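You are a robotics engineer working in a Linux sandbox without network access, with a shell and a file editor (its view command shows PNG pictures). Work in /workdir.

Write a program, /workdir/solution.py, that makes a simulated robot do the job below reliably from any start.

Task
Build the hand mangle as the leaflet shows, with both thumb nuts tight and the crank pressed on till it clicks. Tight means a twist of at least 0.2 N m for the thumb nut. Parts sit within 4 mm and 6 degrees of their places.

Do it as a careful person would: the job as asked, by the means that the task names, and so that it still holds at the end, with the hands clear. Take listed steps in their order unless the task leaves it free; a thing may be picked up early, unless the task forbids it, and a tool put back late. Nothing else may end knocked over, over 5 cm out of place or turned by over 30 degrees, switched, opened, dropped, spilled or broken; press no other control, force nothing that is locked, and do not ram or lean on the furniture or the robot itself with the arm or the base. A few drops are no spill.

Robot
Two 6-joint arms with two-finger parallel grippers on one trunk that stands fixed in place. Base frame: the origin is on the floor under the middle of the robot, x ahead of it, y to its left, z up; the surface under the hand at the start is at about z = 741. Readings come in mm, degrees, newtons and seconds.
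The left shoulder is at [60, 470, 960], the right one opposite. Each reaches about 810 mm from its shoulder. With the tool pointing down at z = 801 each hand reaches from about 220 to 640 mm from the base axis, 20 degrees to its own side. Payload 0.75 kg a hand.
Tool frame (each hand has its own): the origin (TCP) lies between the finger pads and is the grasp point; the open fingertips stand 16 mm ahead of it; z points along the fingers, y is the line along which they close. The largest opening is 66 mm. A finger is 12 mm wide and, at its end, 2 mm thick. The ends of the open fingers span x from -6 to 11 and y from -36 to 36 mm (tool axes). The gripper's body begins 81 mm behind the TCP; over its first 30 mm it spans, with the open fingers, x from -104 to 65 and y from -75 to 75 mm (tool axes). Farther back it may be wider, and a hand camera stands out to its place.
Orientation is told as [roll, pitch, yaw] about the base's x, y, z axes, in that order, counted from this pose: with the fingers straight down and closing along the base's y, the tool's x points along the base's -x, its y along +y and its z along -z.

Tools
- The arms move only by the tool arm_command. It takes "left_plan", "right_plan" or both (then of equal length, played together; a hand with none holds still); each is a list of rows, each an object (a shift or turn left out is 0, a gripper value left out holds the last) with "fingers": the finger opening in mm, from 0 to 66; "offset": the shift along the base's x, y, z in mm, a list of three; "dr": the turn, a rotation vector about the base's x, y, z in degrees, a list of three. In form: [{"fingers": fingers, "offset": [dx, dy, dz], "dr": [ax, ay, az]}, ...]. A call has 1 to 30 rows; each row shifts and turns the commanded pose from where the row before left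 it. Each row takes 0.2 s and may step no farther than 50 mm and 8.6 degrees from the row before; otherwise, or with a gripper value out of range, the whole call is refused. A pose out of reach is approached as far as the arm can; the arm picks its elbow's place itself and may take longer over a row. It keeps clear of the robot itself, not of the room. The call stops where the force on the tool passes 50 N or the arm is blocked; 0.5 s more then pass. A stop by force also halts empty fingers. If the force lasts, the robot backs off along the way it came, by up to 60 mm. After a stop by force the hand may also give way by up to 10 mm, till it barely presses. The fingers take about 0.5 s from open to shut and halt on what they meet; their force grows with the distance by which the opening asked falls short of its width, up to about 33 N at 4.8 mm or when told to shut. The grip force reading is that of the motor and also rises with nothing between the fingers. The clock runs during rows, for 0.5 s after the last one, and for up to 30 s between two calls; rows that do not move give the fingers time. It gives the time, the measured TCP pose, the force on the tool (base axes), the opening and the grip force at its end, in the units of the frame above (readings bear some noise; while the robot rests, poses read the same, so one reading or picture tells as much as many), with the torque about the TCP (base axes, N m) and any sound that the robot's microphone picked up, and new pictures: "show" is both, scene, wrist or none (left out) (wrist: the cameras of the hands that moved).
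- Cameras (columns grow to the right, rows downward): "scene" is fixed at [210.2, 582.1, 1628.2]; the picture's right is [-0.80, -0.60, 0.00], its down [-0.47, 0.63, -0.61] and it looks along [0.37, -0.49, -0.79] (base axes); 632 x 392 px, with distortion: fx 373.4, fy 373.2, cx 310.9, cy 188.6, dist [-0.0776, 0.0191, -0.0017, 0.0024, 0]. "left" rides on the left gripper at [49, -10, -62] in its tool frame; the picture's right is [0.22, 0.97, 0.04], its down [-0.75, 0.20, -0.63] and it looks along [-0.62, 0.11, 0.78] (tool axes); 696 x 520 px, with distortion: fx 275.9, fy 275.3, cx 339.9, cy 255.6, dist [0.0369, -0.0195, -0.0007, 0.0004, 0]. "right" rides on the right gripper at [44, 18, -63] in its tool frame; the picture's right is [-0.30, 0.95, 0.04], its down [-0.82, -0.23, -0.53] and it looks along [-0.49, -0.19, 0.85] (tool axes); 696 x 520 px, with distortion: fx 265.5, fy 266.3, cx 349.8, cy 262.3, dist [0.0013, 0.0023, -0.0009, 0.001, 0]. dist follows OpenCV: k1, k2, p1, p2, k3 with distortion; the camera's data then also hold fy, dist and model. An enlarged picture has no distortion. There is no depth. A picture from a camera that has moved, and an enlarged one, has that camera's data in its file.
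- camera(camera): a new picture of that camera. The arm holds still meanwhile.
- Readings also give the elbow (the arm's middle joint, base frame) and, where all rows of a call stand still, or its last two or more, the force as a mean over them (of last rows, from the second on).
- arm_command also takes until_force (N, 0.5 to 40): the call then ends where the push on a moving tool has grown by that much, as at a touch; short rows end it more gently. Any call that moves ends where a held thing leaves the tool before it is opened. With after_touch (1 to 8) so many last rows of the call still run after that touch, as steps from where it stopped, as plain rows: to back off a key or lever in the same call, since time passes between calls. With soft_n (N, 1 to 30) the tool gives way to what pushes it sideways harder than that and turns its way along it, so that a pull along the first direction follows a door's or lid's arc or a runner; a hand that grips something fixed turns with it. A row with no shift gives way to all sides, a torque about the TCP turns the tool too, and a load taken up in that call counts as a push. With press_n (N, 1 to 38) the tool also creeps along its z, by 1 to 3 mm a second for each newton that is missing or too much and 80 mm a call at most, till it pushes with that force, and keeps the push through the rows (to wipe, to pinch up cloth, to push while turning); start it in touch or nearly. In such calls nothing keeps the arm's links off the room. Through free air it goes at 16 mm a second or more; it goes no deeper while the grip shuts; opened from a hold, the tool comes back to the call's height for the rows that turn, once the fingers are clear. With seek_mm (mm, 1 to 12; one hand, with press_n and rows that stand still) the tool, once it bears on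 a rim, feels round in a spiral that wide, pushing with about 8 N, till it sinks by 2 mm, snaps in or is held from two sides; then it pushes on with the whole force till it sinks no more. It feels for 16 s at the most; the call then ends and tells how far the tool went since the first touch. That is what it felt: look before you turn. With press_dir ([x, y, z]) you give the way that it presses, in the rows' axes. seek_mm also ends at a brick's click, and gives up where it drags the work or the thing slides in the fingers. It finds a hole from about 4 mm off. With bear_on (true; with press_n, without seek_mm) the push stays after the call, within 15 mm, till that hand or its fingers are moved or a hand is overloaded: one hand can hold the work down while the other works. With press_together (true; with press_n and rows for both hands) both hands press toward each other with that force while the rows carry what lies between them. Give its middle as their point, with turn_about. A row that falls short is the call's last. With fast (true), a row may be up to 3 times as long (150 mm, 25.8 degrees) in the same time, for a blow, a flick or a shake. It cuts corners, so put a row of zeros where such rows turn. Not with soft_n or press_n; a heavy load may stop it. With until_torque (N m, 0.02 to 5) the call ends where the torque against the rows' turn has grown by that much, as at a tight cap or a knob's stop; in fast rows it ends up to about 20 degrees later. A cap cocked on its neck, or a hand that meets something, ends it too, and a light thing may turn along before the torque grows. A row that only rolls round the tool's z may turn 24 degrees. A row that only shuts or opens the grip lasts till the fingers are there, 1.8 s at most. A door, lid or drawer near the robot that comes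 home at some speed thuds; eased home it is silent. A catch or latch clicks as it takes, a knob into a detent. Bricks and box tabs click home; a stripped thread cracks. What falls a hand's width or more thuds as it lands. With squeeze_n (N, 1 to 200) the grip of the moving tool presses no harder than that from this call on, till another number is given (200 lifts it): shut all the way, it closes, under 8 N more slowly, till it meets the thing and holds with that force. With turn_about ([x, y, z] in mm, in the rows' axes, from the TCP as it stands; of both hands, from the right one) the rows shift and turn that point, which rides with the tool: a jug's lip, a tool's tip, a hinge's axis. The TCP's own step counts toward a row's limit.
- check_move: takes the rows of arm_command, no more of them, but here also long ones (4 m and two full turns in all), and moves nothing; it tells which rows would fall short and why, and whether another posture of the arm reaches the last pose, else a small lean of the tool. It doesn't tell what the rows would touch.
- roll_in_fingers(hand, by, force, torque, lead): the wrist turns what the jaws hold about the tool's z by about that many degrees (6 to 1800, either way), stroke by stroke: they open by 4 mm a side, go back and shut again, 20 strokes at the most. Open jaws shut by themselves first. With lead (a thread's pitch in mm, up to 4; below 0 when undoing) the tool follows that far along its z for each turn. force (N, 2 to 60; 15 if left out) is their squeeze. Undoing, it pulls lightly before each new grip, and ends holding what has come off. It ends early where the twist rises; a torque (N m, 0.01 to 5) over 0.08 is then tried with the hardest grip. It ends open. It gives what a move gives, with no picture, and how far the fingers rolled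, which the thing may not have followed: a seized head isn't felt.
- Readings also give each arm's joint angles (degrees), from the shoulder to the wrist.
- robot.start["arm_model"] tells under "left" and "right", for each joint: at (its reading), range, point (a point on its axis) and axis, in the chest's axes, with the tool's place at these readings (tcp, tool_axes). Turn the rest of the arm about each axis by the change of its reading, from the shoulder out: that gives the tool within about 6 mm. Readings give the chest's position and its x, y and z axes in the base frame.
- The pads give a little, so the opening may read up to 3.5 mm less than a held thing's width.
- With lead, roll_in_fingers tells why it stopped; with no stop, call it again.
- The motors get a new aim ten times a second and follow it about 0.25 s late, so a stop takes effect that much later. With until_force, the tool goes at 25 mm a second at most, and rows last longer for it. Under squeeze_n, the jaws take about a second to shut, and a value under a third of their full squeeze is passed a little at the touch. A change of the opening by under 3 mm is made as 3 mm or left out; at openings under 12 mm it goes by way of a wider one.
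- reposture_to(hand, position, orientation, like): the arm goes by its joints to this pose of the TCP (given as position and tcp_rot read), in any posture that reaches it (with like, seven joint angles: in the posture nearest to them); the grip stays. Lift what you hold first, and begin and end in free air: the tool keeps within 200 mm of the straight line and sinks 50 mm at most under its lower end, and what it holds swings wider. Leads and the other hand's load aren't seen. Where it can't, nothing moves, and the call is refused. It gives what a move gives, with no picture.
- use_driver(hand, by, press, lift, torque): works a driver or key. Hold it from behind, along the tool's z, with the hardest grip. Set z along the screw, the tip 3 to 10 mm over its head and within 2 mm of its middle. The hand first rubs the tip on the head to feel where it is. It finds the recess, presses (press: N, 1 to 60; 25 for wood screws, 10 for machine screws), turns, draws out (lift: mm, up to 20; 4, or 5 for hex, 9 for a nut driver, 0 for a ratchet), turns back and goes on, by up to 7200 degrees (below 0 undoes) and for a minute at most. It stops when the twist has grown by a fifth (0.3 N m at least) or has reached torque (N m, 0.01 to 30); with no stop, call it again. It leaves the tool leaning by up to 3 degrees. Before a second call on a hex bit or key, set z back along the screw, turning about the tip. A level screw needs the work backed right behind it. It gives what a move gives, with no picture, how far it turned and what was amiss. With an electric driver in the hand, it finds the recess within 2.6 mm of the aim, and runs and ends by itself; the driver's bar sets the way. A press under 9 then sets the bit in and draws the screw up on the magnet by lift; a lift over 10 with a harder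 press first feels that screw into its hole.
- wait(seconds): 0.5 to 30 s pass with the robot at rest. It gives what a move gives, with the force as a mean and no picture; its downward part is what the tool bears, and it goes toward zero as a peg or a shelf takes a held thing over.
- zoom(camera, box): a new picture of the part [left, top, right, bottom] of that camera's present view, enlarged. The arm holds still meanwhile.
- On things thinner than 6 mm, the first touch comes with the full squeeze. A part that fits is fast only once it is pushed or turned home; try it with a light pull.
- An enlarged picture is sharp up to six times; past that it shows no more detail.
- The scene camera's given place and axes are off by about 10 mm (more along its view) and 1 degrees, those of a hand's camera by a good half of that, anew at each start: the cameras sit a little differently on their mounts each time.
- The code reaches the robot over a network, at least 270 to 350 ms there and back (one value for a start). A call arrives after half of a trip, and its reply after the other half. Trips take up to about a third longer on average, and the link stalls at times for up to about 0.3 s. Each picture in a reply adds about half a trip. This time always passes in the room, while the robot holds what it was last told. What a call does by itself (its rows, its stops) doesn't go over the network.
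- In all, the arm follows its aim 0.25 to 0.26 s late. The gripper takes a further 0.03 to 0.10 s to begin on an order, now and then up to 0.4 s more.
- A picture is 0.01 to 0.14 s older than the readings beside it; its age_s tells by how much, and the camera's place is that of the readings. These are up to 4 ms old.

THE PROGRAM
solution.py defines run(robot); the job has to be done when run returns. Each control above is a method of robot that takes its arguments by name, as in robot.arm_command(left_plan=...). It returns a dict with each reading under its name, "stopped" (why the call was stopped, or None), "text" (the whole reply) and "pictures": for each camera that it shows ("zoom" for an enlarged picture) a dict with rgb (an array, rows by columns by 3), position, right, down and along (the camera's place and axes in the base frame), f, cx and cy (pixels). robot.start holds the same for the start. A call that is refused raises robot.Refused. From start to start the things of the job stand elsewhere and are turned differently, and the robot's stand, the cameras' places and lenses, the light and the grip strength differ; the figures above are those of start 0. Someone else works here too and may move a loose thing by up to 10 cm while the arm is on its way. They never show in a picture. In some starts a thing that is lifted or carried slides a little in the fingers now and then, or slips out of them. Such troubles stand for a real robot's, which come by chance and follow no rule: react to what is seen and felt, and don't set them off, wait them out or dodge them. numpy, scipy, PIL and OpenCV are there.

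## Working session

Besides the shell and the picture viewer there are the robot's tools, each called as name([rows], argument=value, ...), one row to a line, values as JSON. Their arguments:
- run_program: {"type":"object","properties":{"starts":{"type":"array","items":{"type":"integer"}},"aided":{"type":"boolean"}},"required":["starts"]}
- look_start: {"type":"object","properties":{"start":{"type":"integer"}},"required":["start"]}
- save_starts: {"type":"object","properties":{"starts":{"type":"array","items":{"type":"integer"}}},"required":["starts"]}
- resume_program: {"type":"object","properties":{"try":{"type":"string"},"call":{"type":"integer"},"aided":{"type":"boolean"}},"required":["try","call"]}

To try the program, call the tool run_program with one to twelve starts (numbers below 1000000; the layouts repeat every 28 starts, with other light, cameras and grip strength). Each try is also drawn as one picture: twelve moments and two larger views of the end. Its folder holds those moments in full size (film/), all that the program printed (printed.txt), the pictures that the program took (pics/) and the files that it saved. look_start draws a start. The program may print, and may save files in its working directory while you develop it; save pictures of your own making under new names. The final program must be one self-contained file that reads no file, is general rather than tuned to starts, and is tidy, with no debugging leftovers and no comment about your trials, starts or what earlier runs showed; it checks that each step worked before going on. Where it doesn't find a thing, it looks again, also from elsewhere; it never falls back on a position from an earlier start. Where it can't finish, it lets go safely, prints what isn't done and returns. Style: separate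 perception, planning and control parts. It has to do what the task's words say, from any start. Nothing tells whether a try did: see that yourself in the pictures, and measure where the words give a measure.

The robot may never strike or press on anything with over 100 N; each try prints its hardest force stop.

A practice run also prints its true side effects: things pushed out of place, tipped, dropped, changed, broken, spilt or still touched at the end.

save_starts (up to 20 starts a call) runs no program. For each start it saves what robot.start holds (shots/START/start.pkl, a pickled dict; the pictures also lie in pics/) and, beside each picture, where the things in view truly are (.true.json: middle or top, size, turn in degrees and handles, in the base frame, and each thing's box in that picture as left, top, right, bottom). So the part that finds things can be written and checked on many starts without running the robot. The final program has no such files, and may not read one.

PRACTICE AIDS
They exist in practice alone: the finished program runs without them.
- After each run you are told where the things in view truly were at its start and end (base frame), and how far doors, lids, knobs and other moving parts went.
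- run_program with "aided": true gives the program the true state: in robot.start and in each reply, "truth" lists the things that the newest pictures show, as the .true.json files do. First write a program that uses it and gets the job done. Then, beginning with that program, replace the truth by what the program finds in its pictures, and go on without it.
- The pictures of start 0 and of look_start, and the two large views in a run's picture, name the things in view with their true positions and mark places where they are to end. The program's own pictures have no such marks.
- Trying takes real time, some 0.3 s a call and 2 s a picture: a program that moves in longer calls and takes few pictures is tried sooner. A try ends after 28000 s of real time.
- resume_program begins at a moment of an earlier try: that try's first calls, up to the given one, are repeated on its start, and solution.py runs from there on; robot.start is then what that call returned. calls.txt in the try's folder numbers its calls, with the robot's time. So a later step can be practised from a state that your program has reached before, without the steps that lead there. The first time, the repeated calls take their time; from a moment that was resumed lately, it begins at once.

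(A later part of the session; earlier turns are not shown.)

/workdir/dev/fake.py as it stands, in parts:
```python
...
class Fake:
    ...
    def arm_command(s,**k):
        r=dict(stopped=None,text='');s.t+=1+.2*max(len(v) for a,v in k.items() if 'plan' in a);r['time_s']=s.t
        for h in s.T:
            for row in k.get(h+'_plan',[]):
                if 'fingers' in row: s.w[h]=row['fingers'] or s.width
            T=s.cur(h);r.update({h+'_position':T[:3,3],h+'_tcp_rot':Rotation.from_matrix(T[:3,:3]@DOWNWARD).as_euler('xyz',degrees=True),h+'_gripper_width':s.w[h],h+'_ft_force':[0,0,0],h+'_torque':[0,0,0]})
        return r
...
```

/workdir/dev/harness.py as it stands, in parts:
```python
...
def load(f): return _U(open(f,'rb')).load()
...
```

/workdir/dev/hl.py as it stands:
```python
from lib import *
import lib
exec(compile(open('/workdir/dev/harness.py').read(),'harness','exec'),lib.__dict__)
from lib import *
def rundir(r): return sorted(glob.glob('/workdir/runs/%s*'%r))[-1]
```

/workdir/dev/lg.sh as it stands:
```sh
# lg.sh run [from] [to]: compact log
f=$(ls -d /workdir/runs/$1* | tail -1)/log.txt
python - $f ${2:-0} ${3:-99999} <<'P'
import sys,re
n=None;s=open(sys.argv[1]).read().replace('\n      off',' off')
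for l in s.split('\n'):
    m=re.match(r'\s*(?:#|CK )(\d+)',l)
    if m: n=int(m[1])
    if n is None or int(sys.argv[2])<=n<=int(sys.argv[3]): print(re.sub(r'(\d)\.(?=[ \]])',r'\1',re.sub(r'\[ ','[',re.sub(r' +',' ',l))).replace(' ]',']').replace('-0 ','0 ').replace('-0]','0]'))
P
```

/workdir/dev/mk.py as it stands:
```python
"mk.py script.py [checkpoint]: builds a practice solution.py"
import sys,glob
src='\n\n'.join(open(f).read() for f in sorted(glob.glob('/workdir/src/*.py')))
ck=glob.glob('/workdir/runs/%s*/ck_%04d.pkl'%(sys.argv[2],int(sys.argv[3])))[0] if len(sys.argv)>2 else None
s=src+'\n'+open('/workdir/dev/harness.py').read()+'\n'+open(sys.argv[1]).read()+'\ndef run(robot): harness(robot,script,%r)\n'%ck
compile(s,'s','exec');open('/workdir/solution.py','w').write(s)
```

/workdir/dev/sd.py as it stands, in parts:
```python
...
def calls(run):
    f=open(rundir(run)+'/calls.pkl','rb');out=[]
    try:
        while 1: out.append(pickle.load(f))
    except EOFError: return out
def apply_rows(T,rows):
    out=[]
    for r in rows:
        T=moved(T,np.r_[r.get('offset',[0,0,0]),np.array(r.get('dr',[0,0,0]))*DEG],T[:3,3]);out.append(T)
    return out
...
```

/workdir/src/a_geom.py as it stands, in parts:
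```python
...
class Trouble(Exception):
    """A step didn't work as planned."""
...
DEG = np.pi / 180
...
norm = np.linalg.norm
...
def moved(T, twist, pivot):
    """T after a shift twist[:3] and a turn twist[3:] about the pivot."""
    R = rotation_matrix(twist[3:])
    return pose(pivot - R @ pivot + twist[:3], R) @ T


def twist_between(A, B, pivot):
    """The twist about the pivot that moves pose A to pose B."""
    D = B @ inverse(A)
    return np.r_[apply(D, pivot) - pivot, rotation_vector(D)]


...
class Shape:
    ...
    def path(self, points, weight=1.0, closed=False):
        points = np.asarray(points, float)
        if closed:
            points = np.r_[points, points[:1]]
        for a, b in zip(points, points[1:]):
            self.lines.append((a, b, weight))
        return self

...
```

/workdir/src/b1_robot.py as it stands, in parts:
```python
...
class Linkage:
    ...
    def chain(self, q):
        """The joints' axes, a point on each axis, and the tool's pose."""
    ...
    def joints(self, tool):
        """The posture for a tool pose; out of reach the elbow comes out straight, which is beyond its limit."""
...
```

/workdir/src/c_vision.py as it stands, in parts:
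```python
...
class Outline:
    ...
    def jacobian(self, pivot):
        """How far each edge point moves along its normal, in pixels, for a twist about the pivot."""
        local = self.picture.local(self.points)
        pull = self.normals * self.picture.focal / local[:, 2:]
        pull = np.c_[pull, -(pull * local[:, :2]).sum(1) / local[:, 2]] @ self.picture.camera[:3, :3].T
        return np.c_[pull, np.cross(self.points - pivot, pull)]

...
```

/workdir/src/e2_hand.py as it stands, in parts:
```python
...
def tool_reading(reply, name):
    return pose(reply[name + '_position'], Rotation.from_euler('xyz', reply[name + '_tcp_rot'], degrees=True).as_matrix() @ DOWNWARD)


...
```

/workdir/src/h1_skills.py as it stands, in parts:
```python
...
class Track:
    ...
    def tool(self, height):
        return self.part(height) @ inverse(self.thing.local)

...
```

```bash
cd /workdir/dev; cat sd.py; cat > /tmp/a.py <<'E'
import sys;sys.path.insert(0,'/workdir/dev')
from hl import *
from sd import calls
import glob
print(sorted(x[-8:-4] for x in glob.glob(rundir('022')+'/ck_*')))
job=load(rundir('022')+'/ck_0297.pkl')
arm=[a for a in job.arms.values() if a.hand.name=='left'][0]
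sv=arm.servo;C=sv.command.copy();L=sv.linkage
np.set_printoptions(precision=2,suppress=True,linewidth=200)
print(sv.state[6:]/DEG)
for n,name,k,r in calls('022'):
    if n>297 and name=='arm_command' and 'left_plan' in k:
        for row in k['left_plan']:
            C=moved(C,np.r_[row.get('offset',[0,0,0]),np.array(row.get('dr',[0,0,0]))*DEG],C[:3,3])
        T=tool_reading(r,'left');q=L.joints(T)
        if n<330 or n>348: print(n,(T-C)[:3,3].round(1),(q/DEG).round(1)[[1,2,4]],(q-L.joints(C))/DEG,np.round(r['left_ft_force']))
E
python /tmp/a.py
```

```text
from hl import *
def calls(run):
    f=open(rundir(run)+'/calls.pkl','rb');out=[]
    try:
        while 1: out.append(pickle.load(f))
    except EOFError: return out
def apply_rows(T,rows):
    out=[]
    for r in rows:
        T=moved(T,np.r_[r.get('offset',[0,0,0]),np.array(r.get('dr',[0,0,0]))*DEG],T[:3,3]);out.append(T)
    return out
if __name__=='__main__':
    np.set_printoptions(precision=2,suppress=True,linewidth=200,sign=' ',floatmode='fixed')
    job=load(rundir('018')+'/ck_0159.pkl')
    for arm in job.arms.values():
        h=arm.hand.name;C=arm.servo.command;lk=arm.hand.linkage;q0=arm.reading;print(h,arm.servo.state[6:18]/DEG)
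        for n,name,k,r in calls('020'):
            if h+'_plan' in k:
                C=apply_rows(C,k[h+'_plan'])[-1];T=tool_reading(r,h);q=lk.joints(T);J=lk.jacobian(q,T[:3,3]);J[:3]/=1000
                tau=J.T@np.r_[r[h+'_ft_force'],r[h+'_torque']]
                if 170<n<186 or n>221: print(n,'dq',np.clip((q-q0)/DEG,-9,9),'lag',(lk.joints(C)-q)/DEG,'tau',-tau)
                q0=q
['0212', '0235', '0266', '0297', '0360']
[ 0.    0.18  0.12  0.92  0.39  2.05  0.09  0.67  0.42  0.19  0.21  0.18 -0.01  0.   -0.03 -0.01 -0.01  0.01  0.  ]
299 [ 0.5  0.2 -2.6] [-26.6 107.7  98.7] [-0.08  0.36  0.23  0.13 -0.06  0.07] [4. 1. 2.]
300 [-7.8 -0.  -9.1] [41.4 68.8 77.2] [-0.19 -0.33  2.5   0.18 -1.33  0.05] [-9.  1. -1.]
302 [-2.2 -1.  -3.4] [45.  70.4 72.4] [-0.01  0.22  0.36 -0.35 -0.13  0.31] [ 2. -0.  1.]
304 [-2.6  2.3 -4.5] [46.8 73.5 67.5] [ 0.17  0.21  0.6   0.15 -0.41  0.17] [2. 0. 3.]
305 [-3.4  1.1 -5.3] [46.9 73.6 67.4] [ 0.07  0.24  0.74  0.01 -0.5   0.13] [-3. -0.  2.]
306 [-11.6   3.4 -29.9] [44.1 72.7 71.6] [ 0.09  2.74  1.31  0.38 -0.64  0.12] [  3.  -0. -10.]
308 [ -5.    7.3 -17.6] [42.6 60.4 63.3] [ 0.04  1.01  1.06 -0.17  0.85  0.3 ] [-7. 10. -5.]
310 [ -1.4   7.3 -19.4] [56.3 40.2 68.2] [ 0.3   1.54  0.22  0.09  0.87 -0.08] [-11.  13.  -5.]
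312 [ -2.1   6.  -24.1] [56.1 45.3 63.8] [ 0.23  1.95  0.42 -0.11 -0.    0.38] [  9. -11.   0.]
314 [ -2.4   6.4 -27.1] [55.9 45.7 63.3] [ 0.29  2.49 -0.13 -0.3   0.51  0.62] [  9. -11.  -3.]
316 [ -3.2   8.2 -30.7] [55.  47.6 61.9] [ 0.27  2.38  0.71 -0.03  0.09  0.49] [ 5. -4. -5.]
318 [ -3.8   8.1 -38.3] [54.8 48.2 59.7] [ 0.14  3.65 -0.56  0.26  1.14  0.49] [ 12. -14.  -6.]
320 [ -2.7   6.2 -28.5] [53.7 50.6 57.7] [0.15 2.5  0.1  0.11 0.23 0.66] [ 12. -12.  -2.]
322 [ -3.3   7.5 -29.5] [52.4 53.2 55.6] [ 0.24  2.29  0.68 -0.09  0.02  0.98] [ 11. -13.  -3.]
324 [ -3.5   8.2 -30.8] [51.9 54.5 54.1] [ 0.27  2.52  0.38 -0.09  0.48  0.89] [ 12. -12.  -3.]
326 [ -6.7   7.8 -41.4] [51.2 56.1 51.3] [-0.01  3.57  0.08  0.13  0.91  0.15] [ 13. -14.  -9.]
328 [ -4.5   7.8 -30.5] [51.  56.5 51.8] [ 0.15  2.24  0.91  0.05 -0.03  0.05] [ 7. -7. -4.]
350 [ -4.7   6.7 -27.5] [49.3 60.4 46.7] [ 0.13  2.26  0.23 -0.11  0.78 -0.08] [ 6. -7. -6.]
352 [ -3.9   6.4 -29. ] [49.2 58.7 48.6] [ 0.2   2.34  0.4  -0.28  0.38  0.14] [ 4. -5. -7.]
354 [ -2.7   6.8 -28.1] [49.2 58.7 48.4] [ 0.3   2.31  0.32 -0.27  0.34  0.45] [ 2. -2. -6.]
356 [ -3.2   6.9 -27.1] [49.2 58.7 48.6] [ 0.28  2.2   0.31 -0.3   0.54  0.46] [ 4. -4. -6.]
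358 [ -2.8   5.5 -18.8] [49.2 59.2 47.5] [ 0.19  1.28  0.7  -0.21  0.04  0.53] [ 2. -1. -2.]
360 [ -7.4  11.6 -65.8] [49.2 57.4 51.3] [ 0.22  5.03  1.55 -0.12 -0.19  0.04] [ 12. -14. -15.]
```

```bash
cd /workdir/dev; cat > /tmp/a.py <<'E'
import sys;sys.path.insert(0,'/workdir/dev')
from hl import *
from sd import *
job=load(rundir('022')+'/ck_0235.pkl')
arm=[a for a in job.arms.values() if a.hand.name=='left'][0]
sv=arm.servo;C=sv.command.copy();L=sv.linkage
np.set_printoptions(precision=2,suppress=True,linewidth=200,sign=' ',floatmode='fixed')
for n,name,k,r in calls('022'):
    if n>235 and name=='arm_command' and 'left_plan' in k:
        C=apply_rows(C,k['left_plan'])[-1]
        T=tool_reading(r,'left');q=L.joints(T);J=L.jacobian(q,T[:3,3]);J[:3]/=1000
        tau=J.T@np.r_[r['left_ft_force'],r['left_torque']]
        if n in(242,244,249,251,259,261,262,263,265,267) or 297<n<330 or n>348: print(n,((q-L.joints(C))/DEG)[[1,2,4]],tau[[1,2,4]],(T-C)[:3,3].round(1), r['text'][r['text'].find('\n'):][:0])
    if n in(312,360) and name=='arm_command': print(r['text'][:420])
E
python /tmp/a.py
```

```text
242 [ 0.46  0.96  0.14] [-0.31  1.81  1.02] [-2.60  7.50 -9.30] 
244 [ 2.08  1.05 -0.17] [ 2.49  1.80  0.20] [ -4.00   9.80 -25.00] 
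249 [ 0.42  0.69  0.12] [ 1.02  2.86  1.80] [ 0.40  4.50 -8.60] 
251 [ 0.50  0.07  0.06] [-1.55 -1.30 -0.20] [ 1.60  2.50 -5.70] 
259 [ 0.58 -0.18  0.38] [-1.14 -1.10 -0.22] [-1.20  1.00 -5.20] 
261 [ 0.45  0.26 -0.34] [-0.78 -0.67  0.00] [-0.10  2.70 -5.70] 
262 [ 0.11  0.28 -0.12] [-4.00 -1.28  0.69] [ 0.60  3.10 -2.40] 
263 [ 2.23  0.02 -0.02] [ 0.48 -1.37 -0.98] [ -1.80   6.40 -20.90] 
265 [ 2.11  0.24 -0.70] [ 0.94 -1.96 -1.81] [ -0.20   2.90 -19.30] 
267 [ 1.09  0.06 -0.46] [-0.31 -1.91 -1.05] [ 4.00  1.60 -4.50] 
299 [ 0.59  0.33 -0.33] [ 0.24 -1.21 -0.73] [ 1.70  0.90 -4.00] 
300 [ 0.07  2.05 -1.20] [ 1.20  2.72  1.59] [ -6.60   0.70 -10.50] 
302 [ 0.62 -0.12  0.02] [-0.79 -0.71 -0.11] [-1.00 -0.30 -4.80] 
304 [ 0.62  0.11 -0.25] [-1.76 -1.38 -0.22] [-1.40  3.00 -6.00] 
305 [ 0.65  0.25 -0.33] [-0.57  0.39  0.50] [-2.20  1.80 -6.80] 
306 [ 3.13  0.86 -0.51] [ 4.23  1.19 -1.10] [-10.40   4.10 -31.30] 
308 [ 1.07  1.21  0.59] [ 4.05  5.06  2.81] [ -3.80   8.00 -19.00] 
310 [ 1.65  0.28  0.67] [ 5.13  5.68  3.58] [ -0.10   8.00 -20.80] 
312 [ 2.08  0.45 -0.18] [-1.81 -3.36 -2.41] [ -0.90   6.70 -25.50] 
time_s: 584.1
left_position: [464.5, -9.7, 825.3]
left_tcp_rot: [-9.5, 11.5, 94.2]
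left_ft_force: [9.0, -10.9, 0.4]
left_torque: [0.29, 0.19, -0.05]
left_gripper_width: 42.9
left_grasp_force: 32.7
left_joint angles: [50.2, 56.1, 0.0, 45.3, -1.2, 63.7, 145.7]
left_elbow: [240.9, 253.2, 1078.0]
right_position: [271.0, -507.2, 1101.9]
right_tcp_rot: [-3.2, 2.0, 2.0]
right_ft_force: [5.1, -0.1, 2.6]
right_torque: [-0.05,
314 [ 2.62 -0.10  0.33] [ 0.22 -2.34 -2.31] [ -1.20   7.10 -28.50] 
316 [ 2.51  0.75 -0.09] [ 2.16  0.03 -0.96] [ -1.90   9.00 -32.10] 
318 [ 3.78 -0.53  0.96] [ 1.59 -2.30 -2.77] [ -2.60   8.80 -39.80] 
320 [ 2.64  0.12  0.06] [-0.40 -3.34 -2.79] [ -1.50   6.90 -29.90] 
322 [ 2.43  0.69 -0.15] [-0.31 -3.32 -2.70] [ -2.10   8.30 -30.90] 
324 [ 2.67  0.39  0.32] [ 0.12 -3.13 -2.65] [ -2.30   8.90 -32.30] 
326 [ 3.71  0.09  0.75] [ 3.23 -1.83 -2.68] [ -5.50   8.50 -42.80] 
328 [ 2.39  0.91 -0.18] [ 1.32 -1.21 -1.44] [ -3.30   8.50 -31.90] 
350 [ 2.42  0.21  0.64] [ 2.67 -0.30 -1.04] [ -3.50   7.50 -29.00] 
352 [ 2.49  0.40  0.23] [ 3.38  0.69 -0.67] [ -2.70   7.10 -30.40] 
354 [ 2.46  0.32  0.19] [ 2.92  0.91 -0.38] [ -1.50   7.50 -29.50] 
356 [ 2.36  0.31  0.40] [ 3.27  0.84 -0.38] [ -2.00   7.60 -28.60] 
358 [ 1.44  0.69 -0.10] [ 1.11  0.44  0.08] [ -1.60   6.20 -20.20] 
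360 [ 5.15  1.60 -0.36] [ 7.33  0.55 -2.34] [ -6.20  12.30 -67.20] 
time_s: 650.1
left_position: [467.9, -9.2, 841.3]
left_tcp_rot: [-10.0, 20.5, 93.9]
left_ft_force: [11.9, -13.5, -15.3]
left_torque: [-0.16, -0.06, 0.01]
left_gripper_width: 42.9
left_grasp_force: 32.4
left_joint angles: [48.2, 49.1, 0.0, 57.5, 5.6, 51.1, 141.2]
left_elbow: [237.0, 271.8, 1111.2]
right_position: [270.9, -507.2, 1101.8]
right_tcp_rot: [-3.2, 2.0, 2.0]
right_ft_force: [4.2, 0.6, 2.1]
right_torque: [-0.
```

```bash
cd /workdir/dev; cat > x3.py <<'E'
def script(job):
    arm=[a for a in job.arms.values() if a.hand.name=='left'][0];R=arm.robot
    def go(d,n=1): R.arm_command(left_plan=[{'offset':list(map(float,d))}]*n)
    R.wait(seconds=2)
    for k in range(2):
        for _ in range(3): go((0,0,8),3)
        go((0,0,0),5)
        for _ in range(8): go((0,0,-8))
        go((0,0,0),5)
        for _ in range(8): go((0,0,8))
        if not k: go((0,0,25),4);go((-20,40,0),6);go((0,0,-20),4)
E
python mk.py x3.py 022 360
```

```text
(no output)
```

resume_program(try="022_start2", call=360, aided=true)

```text
start 2: the program ran to its end; ended at 709 s after 46 calls; force stops 1, the hardest at 68 N; side effects: mangle driven is still touched; picture: runs/023_start2/film.png
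truly, at the start (base frame, mm): mangle base middle [539.0, -49.0, 789.0], turned -99.0 degrees; drip pan middle [596.0, 171.0, 757.0], turned 175.0 degrees; feed shelf middle [367.0, 31.0, 748.0], turned 154.0 degrees; top bar middle [512.0, 233.0, 754.0], turned 176.0 degrees; long axle roller middle [529.0, 393.0, 769.0], turned 85.0 degrees; short axle roller middle [521.0, 318.0, 769.0], turned 85.0 degrees; square post middle [552.0, -264.0, 844.0], turned 88.0 degrees; beech bearing middle [681.0, -395.0, 757.0], turned -162.0 degrees; red bearing middle [463.0, -319.0, 769.0], turned 58.0 degrees; black bearing middle [469.0, -234.0, 758.0], turned 104.0 degrees; pressure spring middle [360.0, -325.0, 761.0], turned 144.0 degrees; thick washer middle [366.0, -383.0, 757.0], turned -93.0 degrees; square post middle [548.0, -315.0, 844.0], turned 79.0 degrees; beech bearing middle [418.0, -577.0, 757.0], turned 28.0 degrees; red bearing middle [328.0, -127.0, 763.0], turned 148.0 degrees; black bearing middle [398.0, -110.0, 752.0], turned -167.0 degrees
truly, at the end (base frame, mm): mangle base middle [462.0, -22.0, 789.0], turned -87.0 degrees; drip pan middle [466.0, -22.0, 763.0], turned 93.0 degrees; feed shelf middle [498.0, 495.0, 748.0], turned 179.0 degrees; top bar middle [512.0, 233.0, 754.0], turned 176.0 degrees; long axle roller middle [469.0, -32.0, 902.0], turned -176.0 degrees; short axle roller middle [521.0, 318.0, 769.0], turned 85.0 degrees; square post middle [489.0, 96.0, 850.0], turned -179.0 degrees; beech bearing middle [475.0, 97.0, 802.0], turned -91.0 degrees; red bearing middle [463.0, -319.0, 769.0], turned 58.0 degrees; black bearing middle [469.0, -234.0, 758.0], turned 104.0 degrees; pressure spring middle [360.0, -325.0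, 761.0], turned 144.0 degrees; thick washer middle [366.0, -383.0, 757.0], turned -93.0 degrees; square post middle [501.0, -137.0, 850.0], turned 3.0 degrees; beech bearing middle [486.0, -138.0, 802.0], turned -87.0 degrees; red bearing middle [328.0, -127.0, 763.0], turned 148.0 degrees; black bearing middle [368.0, 498.0, 752.0], turned 0.0 degrees
calls 406 time 708.5 cpu 0 MB 89
```

```bash
cd /workdir/dev; cat > /tmp/a.py <<'E'
import sys;sys.path.insert(0,'/workdir/dev')
from hl import *
from sd import *
job=load(rundir('022')+'/ck_0235.pkl')
arm=[a for a in job.arms.values() if a.hand.name=='left'][0]
sv=arm.servo;C=sv.command.copy();L=sv.linkage
np.set_printoptions(precision=2,suppress=True,linewidth=200,sign=' ',floatmode='fixed')
for n,name,k,r in calls('022')+calls('023'):
    if n>235 and name in('arm_command','wait') and ('left_plan' in k or name=='wait'):
        if name!='wait': C=apply_rows(C,k['left_plan'])[-1]
        T=tool_reading(r,'left');q=L.joints(T);J=L.jacobian(q,T[:3,3]);J[:3]/=1000
        tau=J.T@np.r_[r['left_ft_force'],r['left_torque']]
        if n>359: print(n,'%.1f %.1f'%(C[2,3],T[2,3]),((q-L.joints(C))/DEG)[[1,2,4]],tau[[1,2,4]].round(1).tolist(),r['left_ft_force'][2])
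E
python /tmp/a.py
```

```text
360 908.5 841.3 [ 5.15  1.60 -0.36] [7.3, 0.5, -2.3] -15.3
361 908.5 841.1 [ 5.14  1.67 -0.41] [7.0, 0.3, -2.4] -14.8
362 932.5 857.4 [ 5.94  1.43 -0.29] [8.4, 0.6, -3.0] -17.1
363 956.5 873.8 [ 6.28  2.06 -0.57] [8.6, -0.2, -4.0] -17.6
364 980.5 900.2 [ 6.12  1.91 -0.54] [7.2, -0.6, -4.1] -14.0
365 980.5 900.3 [ 6.05  2.03 -0.59] [8.0, -0.1, -4.0] -15.3
366 972.5 899.5 [ 6.20  0.53  0.12] [4.1, -5.0, -6.9] -10.1
367 964.5 890.2 [ 6.27  0.59  0.26] [5.6, -3.2, -5.6] -12.6
368 956.5 885.5 [ 6.29 -0.01  0.55] [3.7, -5.2, -6.6] -10.2
369 948.5 874.9 [ 6.24  0.53  0.34] [4.1, -5.4, -6.7] -11.7
370 940.5 866.7 [ 6.13  0.80  0.12] [4.6, -5.0, -6.4] -13.0
371 932.5 863.8 [ 5.94  0.30  0.39] [4.4, -4.5, -5.8] -12.3
372 924.5 859.1 [ 5.69  0.20  0.47] [4.7, -3.8, -5.2] -12.6
373 916.5 852.7 [ 5.38  0.52  0.32] [4.4, -3.9, -5.0] -12.2
374 916.5 852.6 [ 5.39  0.53  0.30] [4.3, -4.0, -5.1] -12.2
375 924.5 853.3 [ 5.72  1.14  0.05] [7.2, 0.5, -2.5] -14.8
376 932.5 858.2 [ 5.94  1.27 -0.07] [7.6, 0.3, -2.9] -15.7
377 940.5 862.8 [ 6.08  1.57 -0.25] [7.7, -0.1, -3.3] -16.0
378 948.5 870.0 [ 6.24  1.41 -0.18] [8.4, 0.3, -3.4] -16.9
379 956.5 877.3 [ 6.25  1.50 -0.29] [7.9, 0.0, -3.5] -15.8
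380 964.5 884.4 [ 6.28  1.57 -0.25] [7.1, -0.6, -3.9] -14.6
381 972.5 892.4 [ 6.17  1.78 -0.34] [8.1, -0.2, -4.1] -15.9
382 980.5 904.5 [ 6.04  1.29  0.00] [6.8, -0.7, -4.1] -13.3
383 1080.5 1022.7 [ 2.89  3.81 -3.58] [2.4, 2.0, 1.5] -4.6
384 1080.5 922.9 [ 64.16 -69.33  15.28] [4.2, 2.5, 0.5] -6.8
385 1000.5 841.9 [ 62.49 -68.58  16.41] [2.3, -1.5, -2.4] -6.3
386 1024.5 853.3 [ 63.63 -67.32  15.20] [5.3, 2.3, -0.3] -9.3
387 1048.5 874.5 [ 64.13 -66.98  14.65] [5.9, 2.1, -0.9] -10.6
388 1072.5 908.6 [ 64.34 -68.71  15.42] [6.1, 3.8, 0.9] -9.7
389 1072.5 909.6 [ 64.17 -68.56  15.30] [5.7, 3.7, 1.0] -9.0
390 1064.5 901.5 [ 64.32 -68.95  15.58] [1.6, -2.4, -3.7] -4.2
391 1056.5 891.7 [ 64.18 -68.54  15.54] [1.6, -3.0, -4.1] -4.8
392 1048.5 884.5 [ 64.16 -68.83  15.74] [1.8, -2.7, -3.9] -5.2
393 1040.5 875.6 [ 63.96 -68.51  15.67] [2.3, -2.5, -3.8] -6.4
394 1032.5 863.4 [ 63.77 -67.67  15.28] [2.1, -3.2, -4.3] -6.8
395 1024.5 859.9 [ 63.51 -68.28  15.77] [1.9, -2.5, -3.5] -6.1
396 1016.5 853.4 [ 63.22 -68.34  15.88] [2.0, -2.3, -3.2] -6.1
397 1008.5 848.7 [ 62.80 -68.50  16.06] [1.6, -2.1, -2.8] -5.3
398 1008.5 847.6 [ 62.85 -68.41  16.06] [2.2, -1.9, -2.8] -6.3
399 1016.5 849.3 [ 63.21 -67.60  15.56] [5.6, 3.1, 0.4] -9.1
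400 1024.5 855.6 [ 63.55 -67.60  15.41] [5.5, 2.7, -0.0] -9.4
401 1032.5 861.7 [ 63.71 -67.26  15.10] [5.2, 2.1, -0.5] -9.2
402 1040.5 866.4 [ 64.00 -66.95  14.81] [5.7, 2.1, -0.8] -10.3
403 1048.5 878.4 [ 64.13 -67.68  15.09] [5.6, 2.1, -0.7] -10.0
404 1056.5 887.0 [ 64.32 -67.97  15.21] [5.6, 2.7, -0.1] -9.4
405 1064.5 896.9 [ 64.34 -68.17  15.13] [5.5, 2.8, 0.0] -9.2
406 1072.5 909.0 [ 64.29 -68.70  15.47] [5.5, 3.3, 0.7] -8.8
```

```bash
cd /workdir/dev; bash lg.sh 023 380 387; python - <<'E'
from sd import *
for n,name,k,r in calls('023'):
    if n in(383,384): print({a:b for a,b in r.items() if not a.startswith(('right','chest')) and a not in('truth','text')}); print(r['text'][r['text'].find('chest axes'):])
E
```

```text
 #380 676s L 1 [469.8 -13.9 884.4] F [18 -19 -15] w 42.6 
 #381 677s L 1 [470.6 -14.2 892.4] F [19 -19 -16] w 42.6 
 #382 679s L 1 [471.8 -15.7 904.5] F [18 -19 -13] w 42.6 
 #383 680s L 4 [474.6 -19 1022.7] F [-4 5 -5] w 42.9 
 #384 682s L 6 [468.7 -9.5 922.9] F [-1 1 -7] w 42.6 {'stopped': 'stopped in row 1 (left hand): the force on the tool passed its limit at 68 N (the readings are from after the stop); the commanded pose is now the measured one', 'stopped in row 1 (left hand)': 'the force on the tool passed its limit at 68 N (the readings are from after the stop); the commanded pose is now the measured one'} 
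 #385 683s L 4 [465 -5.8 841.9] F [10 -12 -6] w 42.9 
 #386 685s L 3 [463.8 -4.8 853.3] F [2 -3 -9] w 42.9 
 #387 686s L 3 [464.2 -5.9 874.5] F [5 -5 -11] w 42.9 
{'stopped': None, 'time_s': 680.1, 'left_position': [474.6, -19.0, 1022.7], 'left_tcp_rot': [-12.2, 23.1, 92.6], 'left_ft_force': [-4.1, 5.3, -4.6], 'left_torque': [-0.13, 0.01, -0.06], 'left_gripper_width': 42.9, 'left_grasp_force': 32.5, 'left_joint angles': [48.3, 53.2, 0.0, 15.3, 4.5, 85.9, 144.1], 'left_elbow': [243.0, 264.1, 1091.9], 'left hand out of reach, approached as far as the arm can': 'row 3 (row 3: the arm is stretched; short by 5.0 mm and 0.0 degrees)', "left joints allow a turn about the tool's z of": [320.0, -30.0], 'pictures': {}}
chest axes: [[1.0, 0.0, -0.0001], [0.0, 1.0, 0.0], [0.0001, 0.0, 1.0]]
{'stopped': 'stopped in row 1 (left hand): the force on the tool passed its limit at 68 N (the readings are from after the stop); the commanded pose is now the measured one', 'time_s': 681.5, 'left_position': [468.7, -9.5, 922.9], 'left_tcp_rot': [-6.4, 16.0, 94.4], 'left_ft_force': [-0.8, 0.6, -6.8], 'left_torque': [-0.03, -0.09, -0.01], 'left_gripper_width': 42.6, 'left_grasp_force': 32.8, 'left_joint angles': [48.1, 52.2, 0.0, 34.6, 4.7, 76.6, 142.9], 'left_elbow': [243.1, 266.0, 1096.9], "left joints allow a turn about the tool's z of": [310.0, -30.0], 'stops so far': '1, the hardest at 68 N', 'stopped in row 1 (left hand)': 'the force on the tool passed its limit at 68 N (the readings are from after the stop); the commanded pose is now the measured one', 'pictures': {}}
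chest axes: [[1.0, 0.0001, -0.0001], [-0.0001, 1.0, 0.0], [0.0001, 0.0, 1.0]]
stops so far: 1, the hardest at 68 N
stopped in row 1 (left hand): the force on the tool passed its limit at 68 N (the readings are from after the stop); the commanded pose is now the measured one
```

View /workdir/runs/022_start2/film.png

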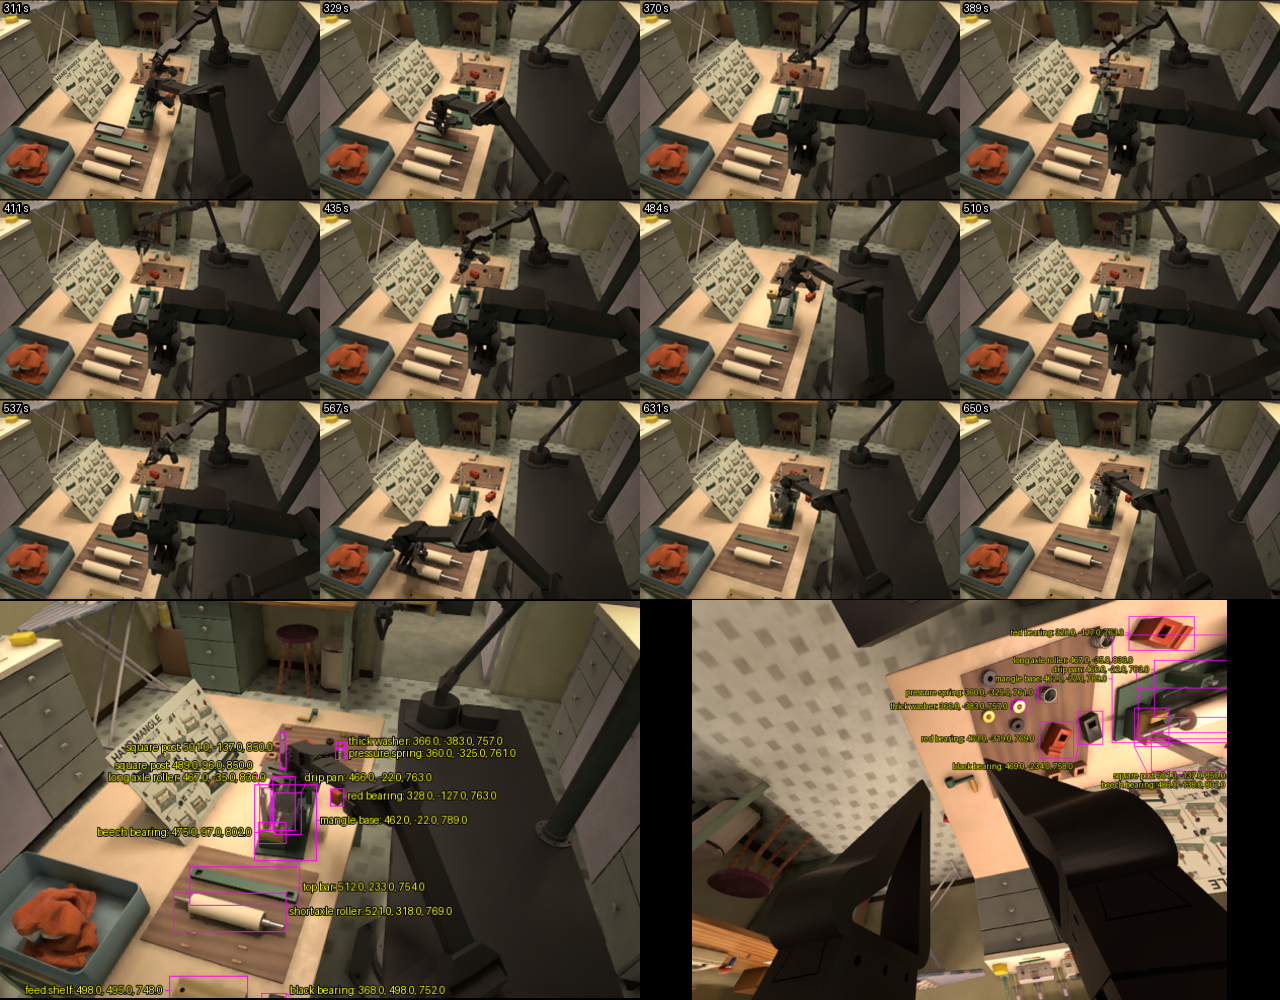

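```bash
cd /workdir/dev; python - <<'E'
from sd import *
np.set_printoptions(precision=1,suppress=True,linewidth=250)
for n,name,k,r in calls('022'):
    if n in(306,310,312,314,316,318,320,356,358,360) and name=='arm_command': print(n,[round(x['offset'][2],1) for x in k['left_plan']],np.sum([x['offset']+x['dr'] for x in k['left_plan']],0),[a for a in r if 'reach' in a])
E
cat > x3.py <<'E'
def script(job):
    arm=[a for a in job.arms.values() if a.hand.name=='left'][0];R=arm.robot
    def go(d,n=1): R.arm_command(left_plan=[{'offset':list(map(float,d))}]*n)
    go((0,0,0),3)
    for k in range(2):
        for _ in range(5): go((0,0,10))
        for _ in range(5): go((0,0,-10))
        if not k: go((-8,10,0),4)
E
python mk.py x3.py 022 360
```

```text
306 [24.3, 13.0, 8.6, 8.6] [ 8.  -2.8 54.5 -0.8 -2.5 -0.1] []
310 [27.5, 27.5, -27.9, -32.0, -22.7] [ 68.8  -2.8 -27.5  -0.9  -0.4  -0.9] []
312 [11.0, 0.4, 0.0, -25.1, -3.2, -3.2] [ -5.2   4.  -20.1   0.7   0.3   0.3] []
314 [22.7, 16.9, 0.0, -29.9, -3.2, -3.2] [ 0.6 -0.2  3.3 -0.8 -0.2  0.1] []
316 [22.5, 12.1, 0.0, -24.3, -3.3, -3.3] [ 0.7 -0.3  3.7 -0.8 -0.4  0.1] []
318 [-4.7, 12.8] [ 4.  -3.6  8.1 -2.6 -1.3  0.4] []
320 [7.7, 12.8, 0.0, -24.3, -3.3, -3.3] [ -2.7   3.  -10.3   0.3   0.8  -0.6] []
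356 [35.1, 0.0, -29.3, -3.3, -3.3] [-0.2 -0.1 -0.8  0.1  0.  -0. ] []
358 [-5.3, -5.3] [ -0.4   0.4 -10.6   0.5   0.2   0.2] []
360 [37.6, 8.3, 8.3] [ 2.4 -3.7 54.2 -1.9 -1.6 -0.4] []
```

resume_program(try="022_start2", call=311, aided=true)

```text
start 2: the program ran to its end; ended at 607 s after 22 calls; force stops 0; side effects: mangle driven is still touched; picture: runs/024_start2/film.png
truly, at the start (base frame, mm): mangle base middle [539.0, -49.0, 789.0], turned -99.0 degrees; drip pan middle [596.0, 171.0, 757.0], turned 175.0 degrees; feed shelf middle [367.0, 31.0, 748.0], turned 154.0 degrees; top bar middle [512.0, 233.0, 754.0], turned 176.0 degrees; long axle roller middle [529.0, 393.0, 769.0], turned 85.0 degrees; short axle roller middle [521.0, 318.0, 769.0], turned 85.0 degrees; square post middle [552.0, -264.0, 844.0], turned 88.0 degrees; beech bearing middle [681.0, -395.0, 757.0], turned -162.0 degrees; red bearing middle [463.0, -319.0, 769.0], turned 58.0 degrees; black bearing middle [469.0, -234.0, 758.0], turned 104.0 degrees; pressure spring middle [360.0, -325.0, 761.0], turned 144.0 degrees; thick washer middle [366.0, -383.0, 757.0], turned -93.0 degrees; square post middle [548.0, -315.0, 844.0], turned 79.0 degrees; beech bearing middle [418.0, -577.0, 757.0], turned 28.0 degrees; red bearing middle [328.0, -127.0, 763.0], turned 148.0 degrees; black bearing middle [398.0, -110.0, 752.0], turned -167.0 degrees
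truly, at the end (base frame, mm): mangle base middle [453.0, -11.0, 789.0], turned -87.0 degrees; drip pan middle [458.0, -12.0, 763.0], turned 93.0 degrees; feed shelf middle [498.0, 495.0, 748.0], turned 179.0 degrees; top bar middle [512.0, 233.0, 754.0], turned 176.0 degrees; long axle roller middle [437.0, -2.0, 854.0], turned -178.0 degrees; short axle roller middle [521.0, 318.0, 769.0], turned 85.0 degrees; square post middle [481.0, 107.0, 850.0], turned -180.0 degrees; beech bearing middle [467.0, 108.0, 802.0], turned -92.0 degrees; red bearing middle [463.0, -319.0, 769.0], turned 58.0 degrees; black bearing middle [469.0, -234.0, 758.0], turned 104.0 degrees; pressure spring middle [360.0, -325.0, 761.0], turned 144.0 degrees; thick washer middle [366.0, -383.0, 757.0], turned -93.0 degrees; square post middle [492.0, -127.0, 850.0], turned 3.0 degrees; beech bearing middle [478.0, -127.0, 802.0], turned -88.0 degrees; red bearing middle [328.0, -127.0, 763.0], turned 148.0 degrees; black bearing middle [368.0, 498.0, 752.0], turned 0.0 degrees
calls 382 time 606.4 cpu 0 MB 91
```

```bash
cd /workdir/dev; bash lg.sh 024
```

```text
 #361 583s L 3 [469.9 -14 850.1] F [-11 13 -5] w 42.9 
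 #362 584s L 1 [468.2 -13.4 852.9] F [-8 9 -6] w 42.9 
 #363 585s L 1 [468.6 -14.1 862.6] F [-7 9 -6] w 42.9 
 #364 586s L 1 [468.3 -13.7 871.4] F [-7 8 -7] w 42.9 
 #365 587s L 1 [469.2 -14.8 886.2] F [-10 11 -8] w 42.9 
 #366 588s L 1 [469.7 -15.4 900.7] F [-13 14 -7] w 42.9 
 #367 590s L 1 [470.3 -16.4 891.9] F [3 -5 -2] w 42.9 
 #368 591s L 1 [469.9 -15.7 877.5] F [6 -6 -3] w 42.9 
 #369 592s L 1 [468.3 -14.5 861] F [8 -11 -4] w 42.9 
 #370 593s L 1 [467.3 -13.2 848.7] F [10 -12 -5] w 42.9 
 #371 594s L 1 [467.9 -14 843.3] F [7 -8 -3] w 42.9 
 #372 596s L 4 [433.7 21.2 836] F [15 -17 -12] w 42.9 
 #373 597s L 1 [430.5 22.3 840.4] F [5 -8 -11] w 42.9 
 #374 598s L 1 [430 26 850.1] F [1 -2 -9] w 42.9 
 #375 599s L 1 [432.1 27.4 859.9] F [2 -2 -11] w 42.9 
 #376 600s L 1 [432.8 27.1 869.5] F [2 -1 -10] w 42.9 
 #377 601s L 1 [433.5 26.6 879.1] F [1 -2 -10] w 42.9 
 #378 602s L 1 [434.6 24.9 877.9] F [10 -12 -6] w 42.9 
 #379 603s L 1 [434.6 24.6 873] F [7 -8 -5] w 42.9 
 #380 604s L 1 [434.3 24.8 867.2] F [6 -7 -3] w 42.9 
 #381 605s L 1 [435.4 23.2 865.3] F [2 -2 -2] w 42.9 
 #382 606s L 1 [435.8 22.7 858.3] F [1 0 -2] w 42.9 
CK 382 end
```

```bash
cd /workdir/dev; cat > /tmp/a.py <<'E'
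import sys;sys.path.insert(0,'/workdir/dev')
from hl import *
from sd import *
job=load(rundir('022')+'/ck_0235.pkl')
arm=[a for a in job.arms.values() if a.hand.name=='left'][0]
sv=arm.servo;L=sv.linkage
for seq,fr in ((calls('022')+calls('023'),303),([c for c in calls('022') if c[0]<=311]+calls('024'),311)):
  C=sv.command.copy();out=[]
  for n,name,k,r in seq:
    if n>235 and name=='arm_command' and 'left_plan' in k:
        C=apply_rows(C,k['left_plan'])[-1]
        T=tool_reading(r,'left');q=L.joints(T);ax,pt,_=L.chain(q)
        if r['stopped']: C=L.tool(q-np.r_[0,1.5,0.5,0,0,0]*DEG)
        J=L.jacobian(q,pt[3])[:3]/1000;tau=J.T@r['left_ft_force']
        if n>fr: out.append('%d:%.1f,%.1f,%.1f'%(n,q[1]/DEG,(q-L.joints(C))[1]/DEG,tau[1]))
  print(' '.join(out))
E
python /tmp/a.py
```

```text
304:46.8,0.6,-1.5 305:46.9,0.6,-1.1 306:44.1,3.1,5.3 308:42.6,1.1,1.2 310:56.3,1.7,1.6 312:56.1,2.1,0.6 314:55.9,2.6,2.5 316:55.0,2.5,3.1 318:54.8,3.8,4.4 320:53.7,2.6,2.4 322:52.4,2.4,2.4 324:51.9,2.7,2.8 326:51.2,3.7,5.9 328:51.0,2.4,2.8 330:50.9,2.7,3.0 332:50.7,2.8,4.6 334:50.8,2.3,2.7 336:50.3,2.9,4.8 338:50.3,3.1,4.8 340:50.0,3.1,3.9 342:50.0,2.4,2.5 344:49.5,2.8,4.2 346:49.3,2.9,5.1 348:49.2,3.1,4.2 350:49.3,2.4,3.7 352:49.2,2.5,4.1 354:49.2,2.5,3.3 356:49.2,2.4,3.6 358:49.2,1.4,1.0 360:49.2,5.2,9.7 362:49.0,5.9,11.3 363:48.9,6.3,12.6 364:48.8,6.1,11.2 365:48.8,6.0,12.0 366:48.8,6.2,11.0 367:48.9,6.3,11.2 368:48.9,6.3,10.2 369:49.0,6.2,10.7 370:49.0,6.1,11.0 371:49.0,5.9,10.2 372:49.0,5.7,9.9 373:49.0,5.4,9.3 374:49.0,5.4,9.4 375:49.1,5.7,9.7 376:49.0,5.9,10.5 377:49.0,6.1,11.0 378:49.0,6.2,11.7 379:48.9,6.3,11.3 380:48.9,6.3,11.0 381:48.8,6.2,12.1 382:48.8,6.0,10.9 383:53.3,2.9,0.9 384:52.1,1.5,3.7 385:53.0,1.3,4.7 386:53.0,2.3,5.6 387:52.6,2.5,6.8 388:52.4,2.0,5.2 389:52.2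,1.9,4.7 390:52.5,2.3,5.2 391:52.5,2.3,5.7 392:52.7,2.5,5.6 393:52.7,2.4,6.1 394:52.8,2.3,6.3 395:52.8,2.2,5.4 396:52.9,1.9,5.1 397:52.9,1.6,4.4 398:52.9,1.6,5.0 399:52.9,1.9,5.2 400:52.9,2.2,5.5 401:52.7,2.3,5.7 402:52.7,2.5,6.5 403:52.6,2.5,6.4 404:52.6,2.5,5.7 405:52.5,2.3,5.5 406:52.3,2.0,4.8
361:56.5,1.8,1.3 362:56.4,2.0,2.4 363:56.4,2.1,2.5 364:56.1,1.9,3.1 365:56.0,1.6,2.6 366:56.0,1.2,1.4 367:56.2,1.8,2.1 368:56.4,2.2,2.5 369:56.8,2.5,3.6 370:56.7,2.3,4.3 371:56.8,2.2,2.8 372:44.1,3.6,7.7 373:43.5,3.6,6.7 374:42.6,3.3,5.0 375:42.0,3.2,5.9 376:41.5,3.2,5.8 377:41.1,3.3,5.7 378:41.1,2.9,4.7 379:41.1,2.4,4.0 380:41.1,1.8,2.6 381:41.2,1.3,1.2 382:41.6,1.1,0.9
```

```bash
cd /workdir/dev; cat > x3.py <<'E'
def script(job):
    arm=[a for a in job.arms.values() if a.hand.name=='left'][0];R=arm.robot;L=arm.hand.linkage
    q=L.joints(tool_reading(R.start,'left'));st=dict(c=q-np.r_[0,1.7,.3,0,0,0]*DEG)
    def go(*d):
        c=st['c']+np.r_[d,np.zeros(6-len(d))]*DEG;A,B=L.tool(st['c']),L.tool(c);tw=twist_between(A,B,A[:3,3]);st['c']=c
        n=int(norm(tw[:3])/12)+1
        r=R.arm_command(left_plan=[{'offset':(tw[:3]/n).tolist(),'dr':(tw[3:]/n/DEG).tolist()}]*n)
        q=L.joints(tool_reading(r,'left'));tau=L.jacobian(q,L.chain(q)[1][3])[:3].T@r['left_ft_force']/1000
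        print('%.0f:%.1f,%.1f|%.1f'%(r['time_s'],q[0]/DEG,q[1]/DEG,tau[1]),end=' ')
        if r['stopped']: raise Trouble(r['stopped'])
    go(2)
    for k in range(4):
        for _ in range(6): go(0,-2.2)
        go(0,6.6);go(0,6.6);print()
        R.wait(seconds=25)
E
python mk.py x3.py 022 360
```

```text
(no output)
```

resume_program(try="022_start2", call=311, aided=true)

```text
start 2: the program ran to its end; ended at 587 s after 4 calls; force stops 1, the hardest at 50 N; side effects: mangle driven is still touched; picture: runs/025_start2/film.png
truly, at the start (base frame, mm): mangle base middle [539.0, -49.0, 789.0], turned -99.0 degrees; drip pan middle [596.0, 171.0, 757.0], turned 175.0 degrees; feed shelf middle [367.0, 31.0, 748.0], turned 154.0 degrees; top bar middle [512.0, 233.0, 754.0], turned 176.0 degrees; long axle roller middle [529.0, 393.0, 769.0], turned 85.0 degrees; short axle roller middle [521.0, 318.0, 769.0], turned 85.0 degrees; square post middle [552.0, -264.0, 844.0], turned 88.0 degrees; beech bearing middle [681.0, -395.0, 757.0], turned -162.0 degrees; red bearing middle [463.0, -319.0, 769.0], turned 58.0 degrees; black bearing middle [469.0, -234.0, 758.0], turned 104.0 degrees; pressure spring middle [360.0, -325.0, 761.0], turned 144.0 degrees; thick washer middle [366.0, -383.0, 757.0], turned -93.0 degrees; square post middle [548.0, -315.0, 844.0], turned 79.0 degrees; beech bearing middle [418.0, -577.0, 757.0], turned 28.0 degrees; red bearing middle [328.0, -127.0, 763.0], turned 148.0 degrees; black bearing middle [398.0, -110.0, 752.0], turned -167.0 degrees
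truly, at the end (base frame, mm): mangle base middle [462.0, -22.0, 789.0], turned -87.0 degrees; drip pan middle [466.0, -22.0, 763.0], turned 93.0 degrees; feed shelf middle [498.0, 495.0, 748.0], turned 179.0 degrees; top bar middle [512.0, 233.0, 754.0], turned 176.0 degrees; long axle roller middle [481.0, -27.0, 835.0], turned -176.0 degrees; short axle roller middle [521.0, 318.0, 769.0], turned 85.0 degrees; square post middle [489.0, 96.0, 850.0], turned -177.0 degrees; beech bearing middle [475.0, 95.0, 802.0], turned -87.0 degrees; red bearing middle [463.0, -319.0, 769.0], turned 58.0 degrees; black bearing middle [469.0, -234.0, 758.0], turned 104.0 degrees; pressure spring middle [360.0, -325.0, 761.0], turned 144.0 degrees; thick washer middle [366.0, -383.0, 757.0], turned -93.0 degrees; square post middle [502.0, -137.0, 850.0], turned 3.0 degrees; beech bearing middle [488.0, -138.0, 802.0], turned -87.0 degrees; red bearing middle [328.0, -127.0, 763.0], turned 148.0 degrees; black bearing middle [368.0, 498.0, 752.0], turned 0.0 degrees
583:-48.7,56.5|1.9 584:-48.7,56.5|7.0 586:-48.6,56.6|11.9 587:-48.7,56.6|1.6 Trouble('stopped in row 3 (left hand): the force on the tool passed its limit at 50 N (the readings are from after the stop); the commanded pose is now the measured one') [('harness', 2528), ('script', 2544), ('go', 2541)] if r['stopped']: raise Trouble(r['stopped'])
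calls 364 time 587.0 cpu 0 MB 92
```

```bash
cd /workdir/dev; python - <<'E'
s=open('x3.py').read();s=s[:s.index('    go(2)')].replace("q[0]/DEG,q[1]/DEG,tau[1])","norm(np.subtract(r['left_position'][:2],(60,470))),r['left_joint angles'][1],tau[1])")+'''    go(-8)
    for k in range(6):
        go(0,-2.5)
        for _ in range(2): go(0,-1.2)
        go(0,8.4,-5,0,1.5);print()
'''
open('x3.py','w').write(s)
E
python mk.py x3.py 022 360
```

```text
(no output)
```

resume_program(try="022_start2", call=309, aided=true)

```text
start 2: the program ran to its end; ended at 611 s after 20 calls; force stops 1, the hardest at 50 N; side effects: mangle driven is still touched; picture: runs/026_start2/film.png
truly, at the start (base frame, mm): mangle base middle [539.0, -49.0, 789.0], turned -99.0 degrees; drip pan middle [596.0, 171.0, 757.0], turned 175.0 degrees; feed shelf middle [367.0, 31.0, 748.0], turned 154.0 degrees; top bar middle [512.0, 233.0, 754.0], turned 176.0 degrees; long axle roller middle [529.0, 393.0, 769.0], turned 85.0 degrees; short axle roller middle [521.0, 318.0, 769.0], turned 85.0 degrees; square post middle [552.0, -264.0, 844.0], turned 88.0 degrees; beech bearing middle [681.0, -395.0, 757.0], turned -162.0 degrees; red bearing middle [463.0, -319.0, 769.0], turned 58.0 degrees; black bearing middle [469.0, -234.0, 758.0], turned 104.0 degrees; pressure spring middle [360.0, -325.0, 761.0], turned 144.0 degrees; thick washer middle [366.0, -383.0, 757.0], turned -93.0 degrees; square post middle [548.0, -315.0, 844.0], turned 79.0 degrees; beech bearing middle [418.0, -577.0, 757.0], turned 28.0 degrees; red bearing middle [328.0, -127.0, 763.0], turned 148.0 degrees; black bearing middle [398.0, -110.0, 752.0], turned -167.0 degrees
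truly, at the end (base frame, mm): mangle base middle [462.0, -22.0, 789.0], turned -87.0 degrees; drip pan middle [466.0, -22.0, 763.0], turned 93.0 degrees; feed shelf middle [498.0, 495.0, 748.0], turned 179.0 degrees; top bar middle [512.0, 233.0, 754.0], turned 176.0 degrees; long axle roller middle [347.0, -115.0, 834.0], turned 176.0 degrees; short axle roller middle [521.0, 318.0, 769.0], turned 85.0 degrees; square post middle [489.0, 96.0, 850.0], turned -177.0 degrees; beech bearing middle [475.0, 95.0, 802.0], turned -87.0 degrees; red bearing middle [463.0, -319.0, 769.0], turned 58.0 degrees; black bearing middle [469.0, -234.0, 758.0], turned 104.0 degrees; pressure spring middle [360.0, -325.0, 761.0], turned 144.0 degrees; thick washer middle [366.0, -383.0, 757.0], turned -93.0 degrees; square post middle [501.0, -137.0, 850.0], turned 3.0 degrees; beech bearing middle [488.0, -137.0, 802.0], turned -87.0 degrees; red bearing middle [328.0, -127.0, 763.0], turned 148.0 degrees; black bearing middle [368.0, 498.0, 752.0], turned 0.0 degrees
581:589.1,42.6|1.2 583:591.0,42.0|5.5 584:592.4,40.9|5.5 585:593.7,39.7|5.3 587:600.2,45.8|1.4 
589:602.3,45.8|5.9 590:603.5,44.9|5.3 591:606.1,43.3|5.4 593:611.5,49.2|1.6 
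595:613.2,49.2|6.3 596:612.9,49.2|8.6 598:613.0,49.2|10.5 600:621.6,52.8|0.9 
601:623.6,52.9|6.1 602:622.5,52.9|8.3 604:623.7,52.9|10.5 606:631.5,56.6|1.6 
608:633.1,57.0|6.3 609:632.4,57.0|8.9 611:630.4,57.1|2.3 Trouble('stopped in row 2 (left hand): the force on the tool passed its limit at 50 N (the readings are from after the stop); the commanded pose is now the measured one') [('harness', 2528), ('script', 2545), ('go', 2541)] if r['stopped']: raise Trouble(r['stopped'])
calls 380 time 610.7 cpu 0 MB 92
```

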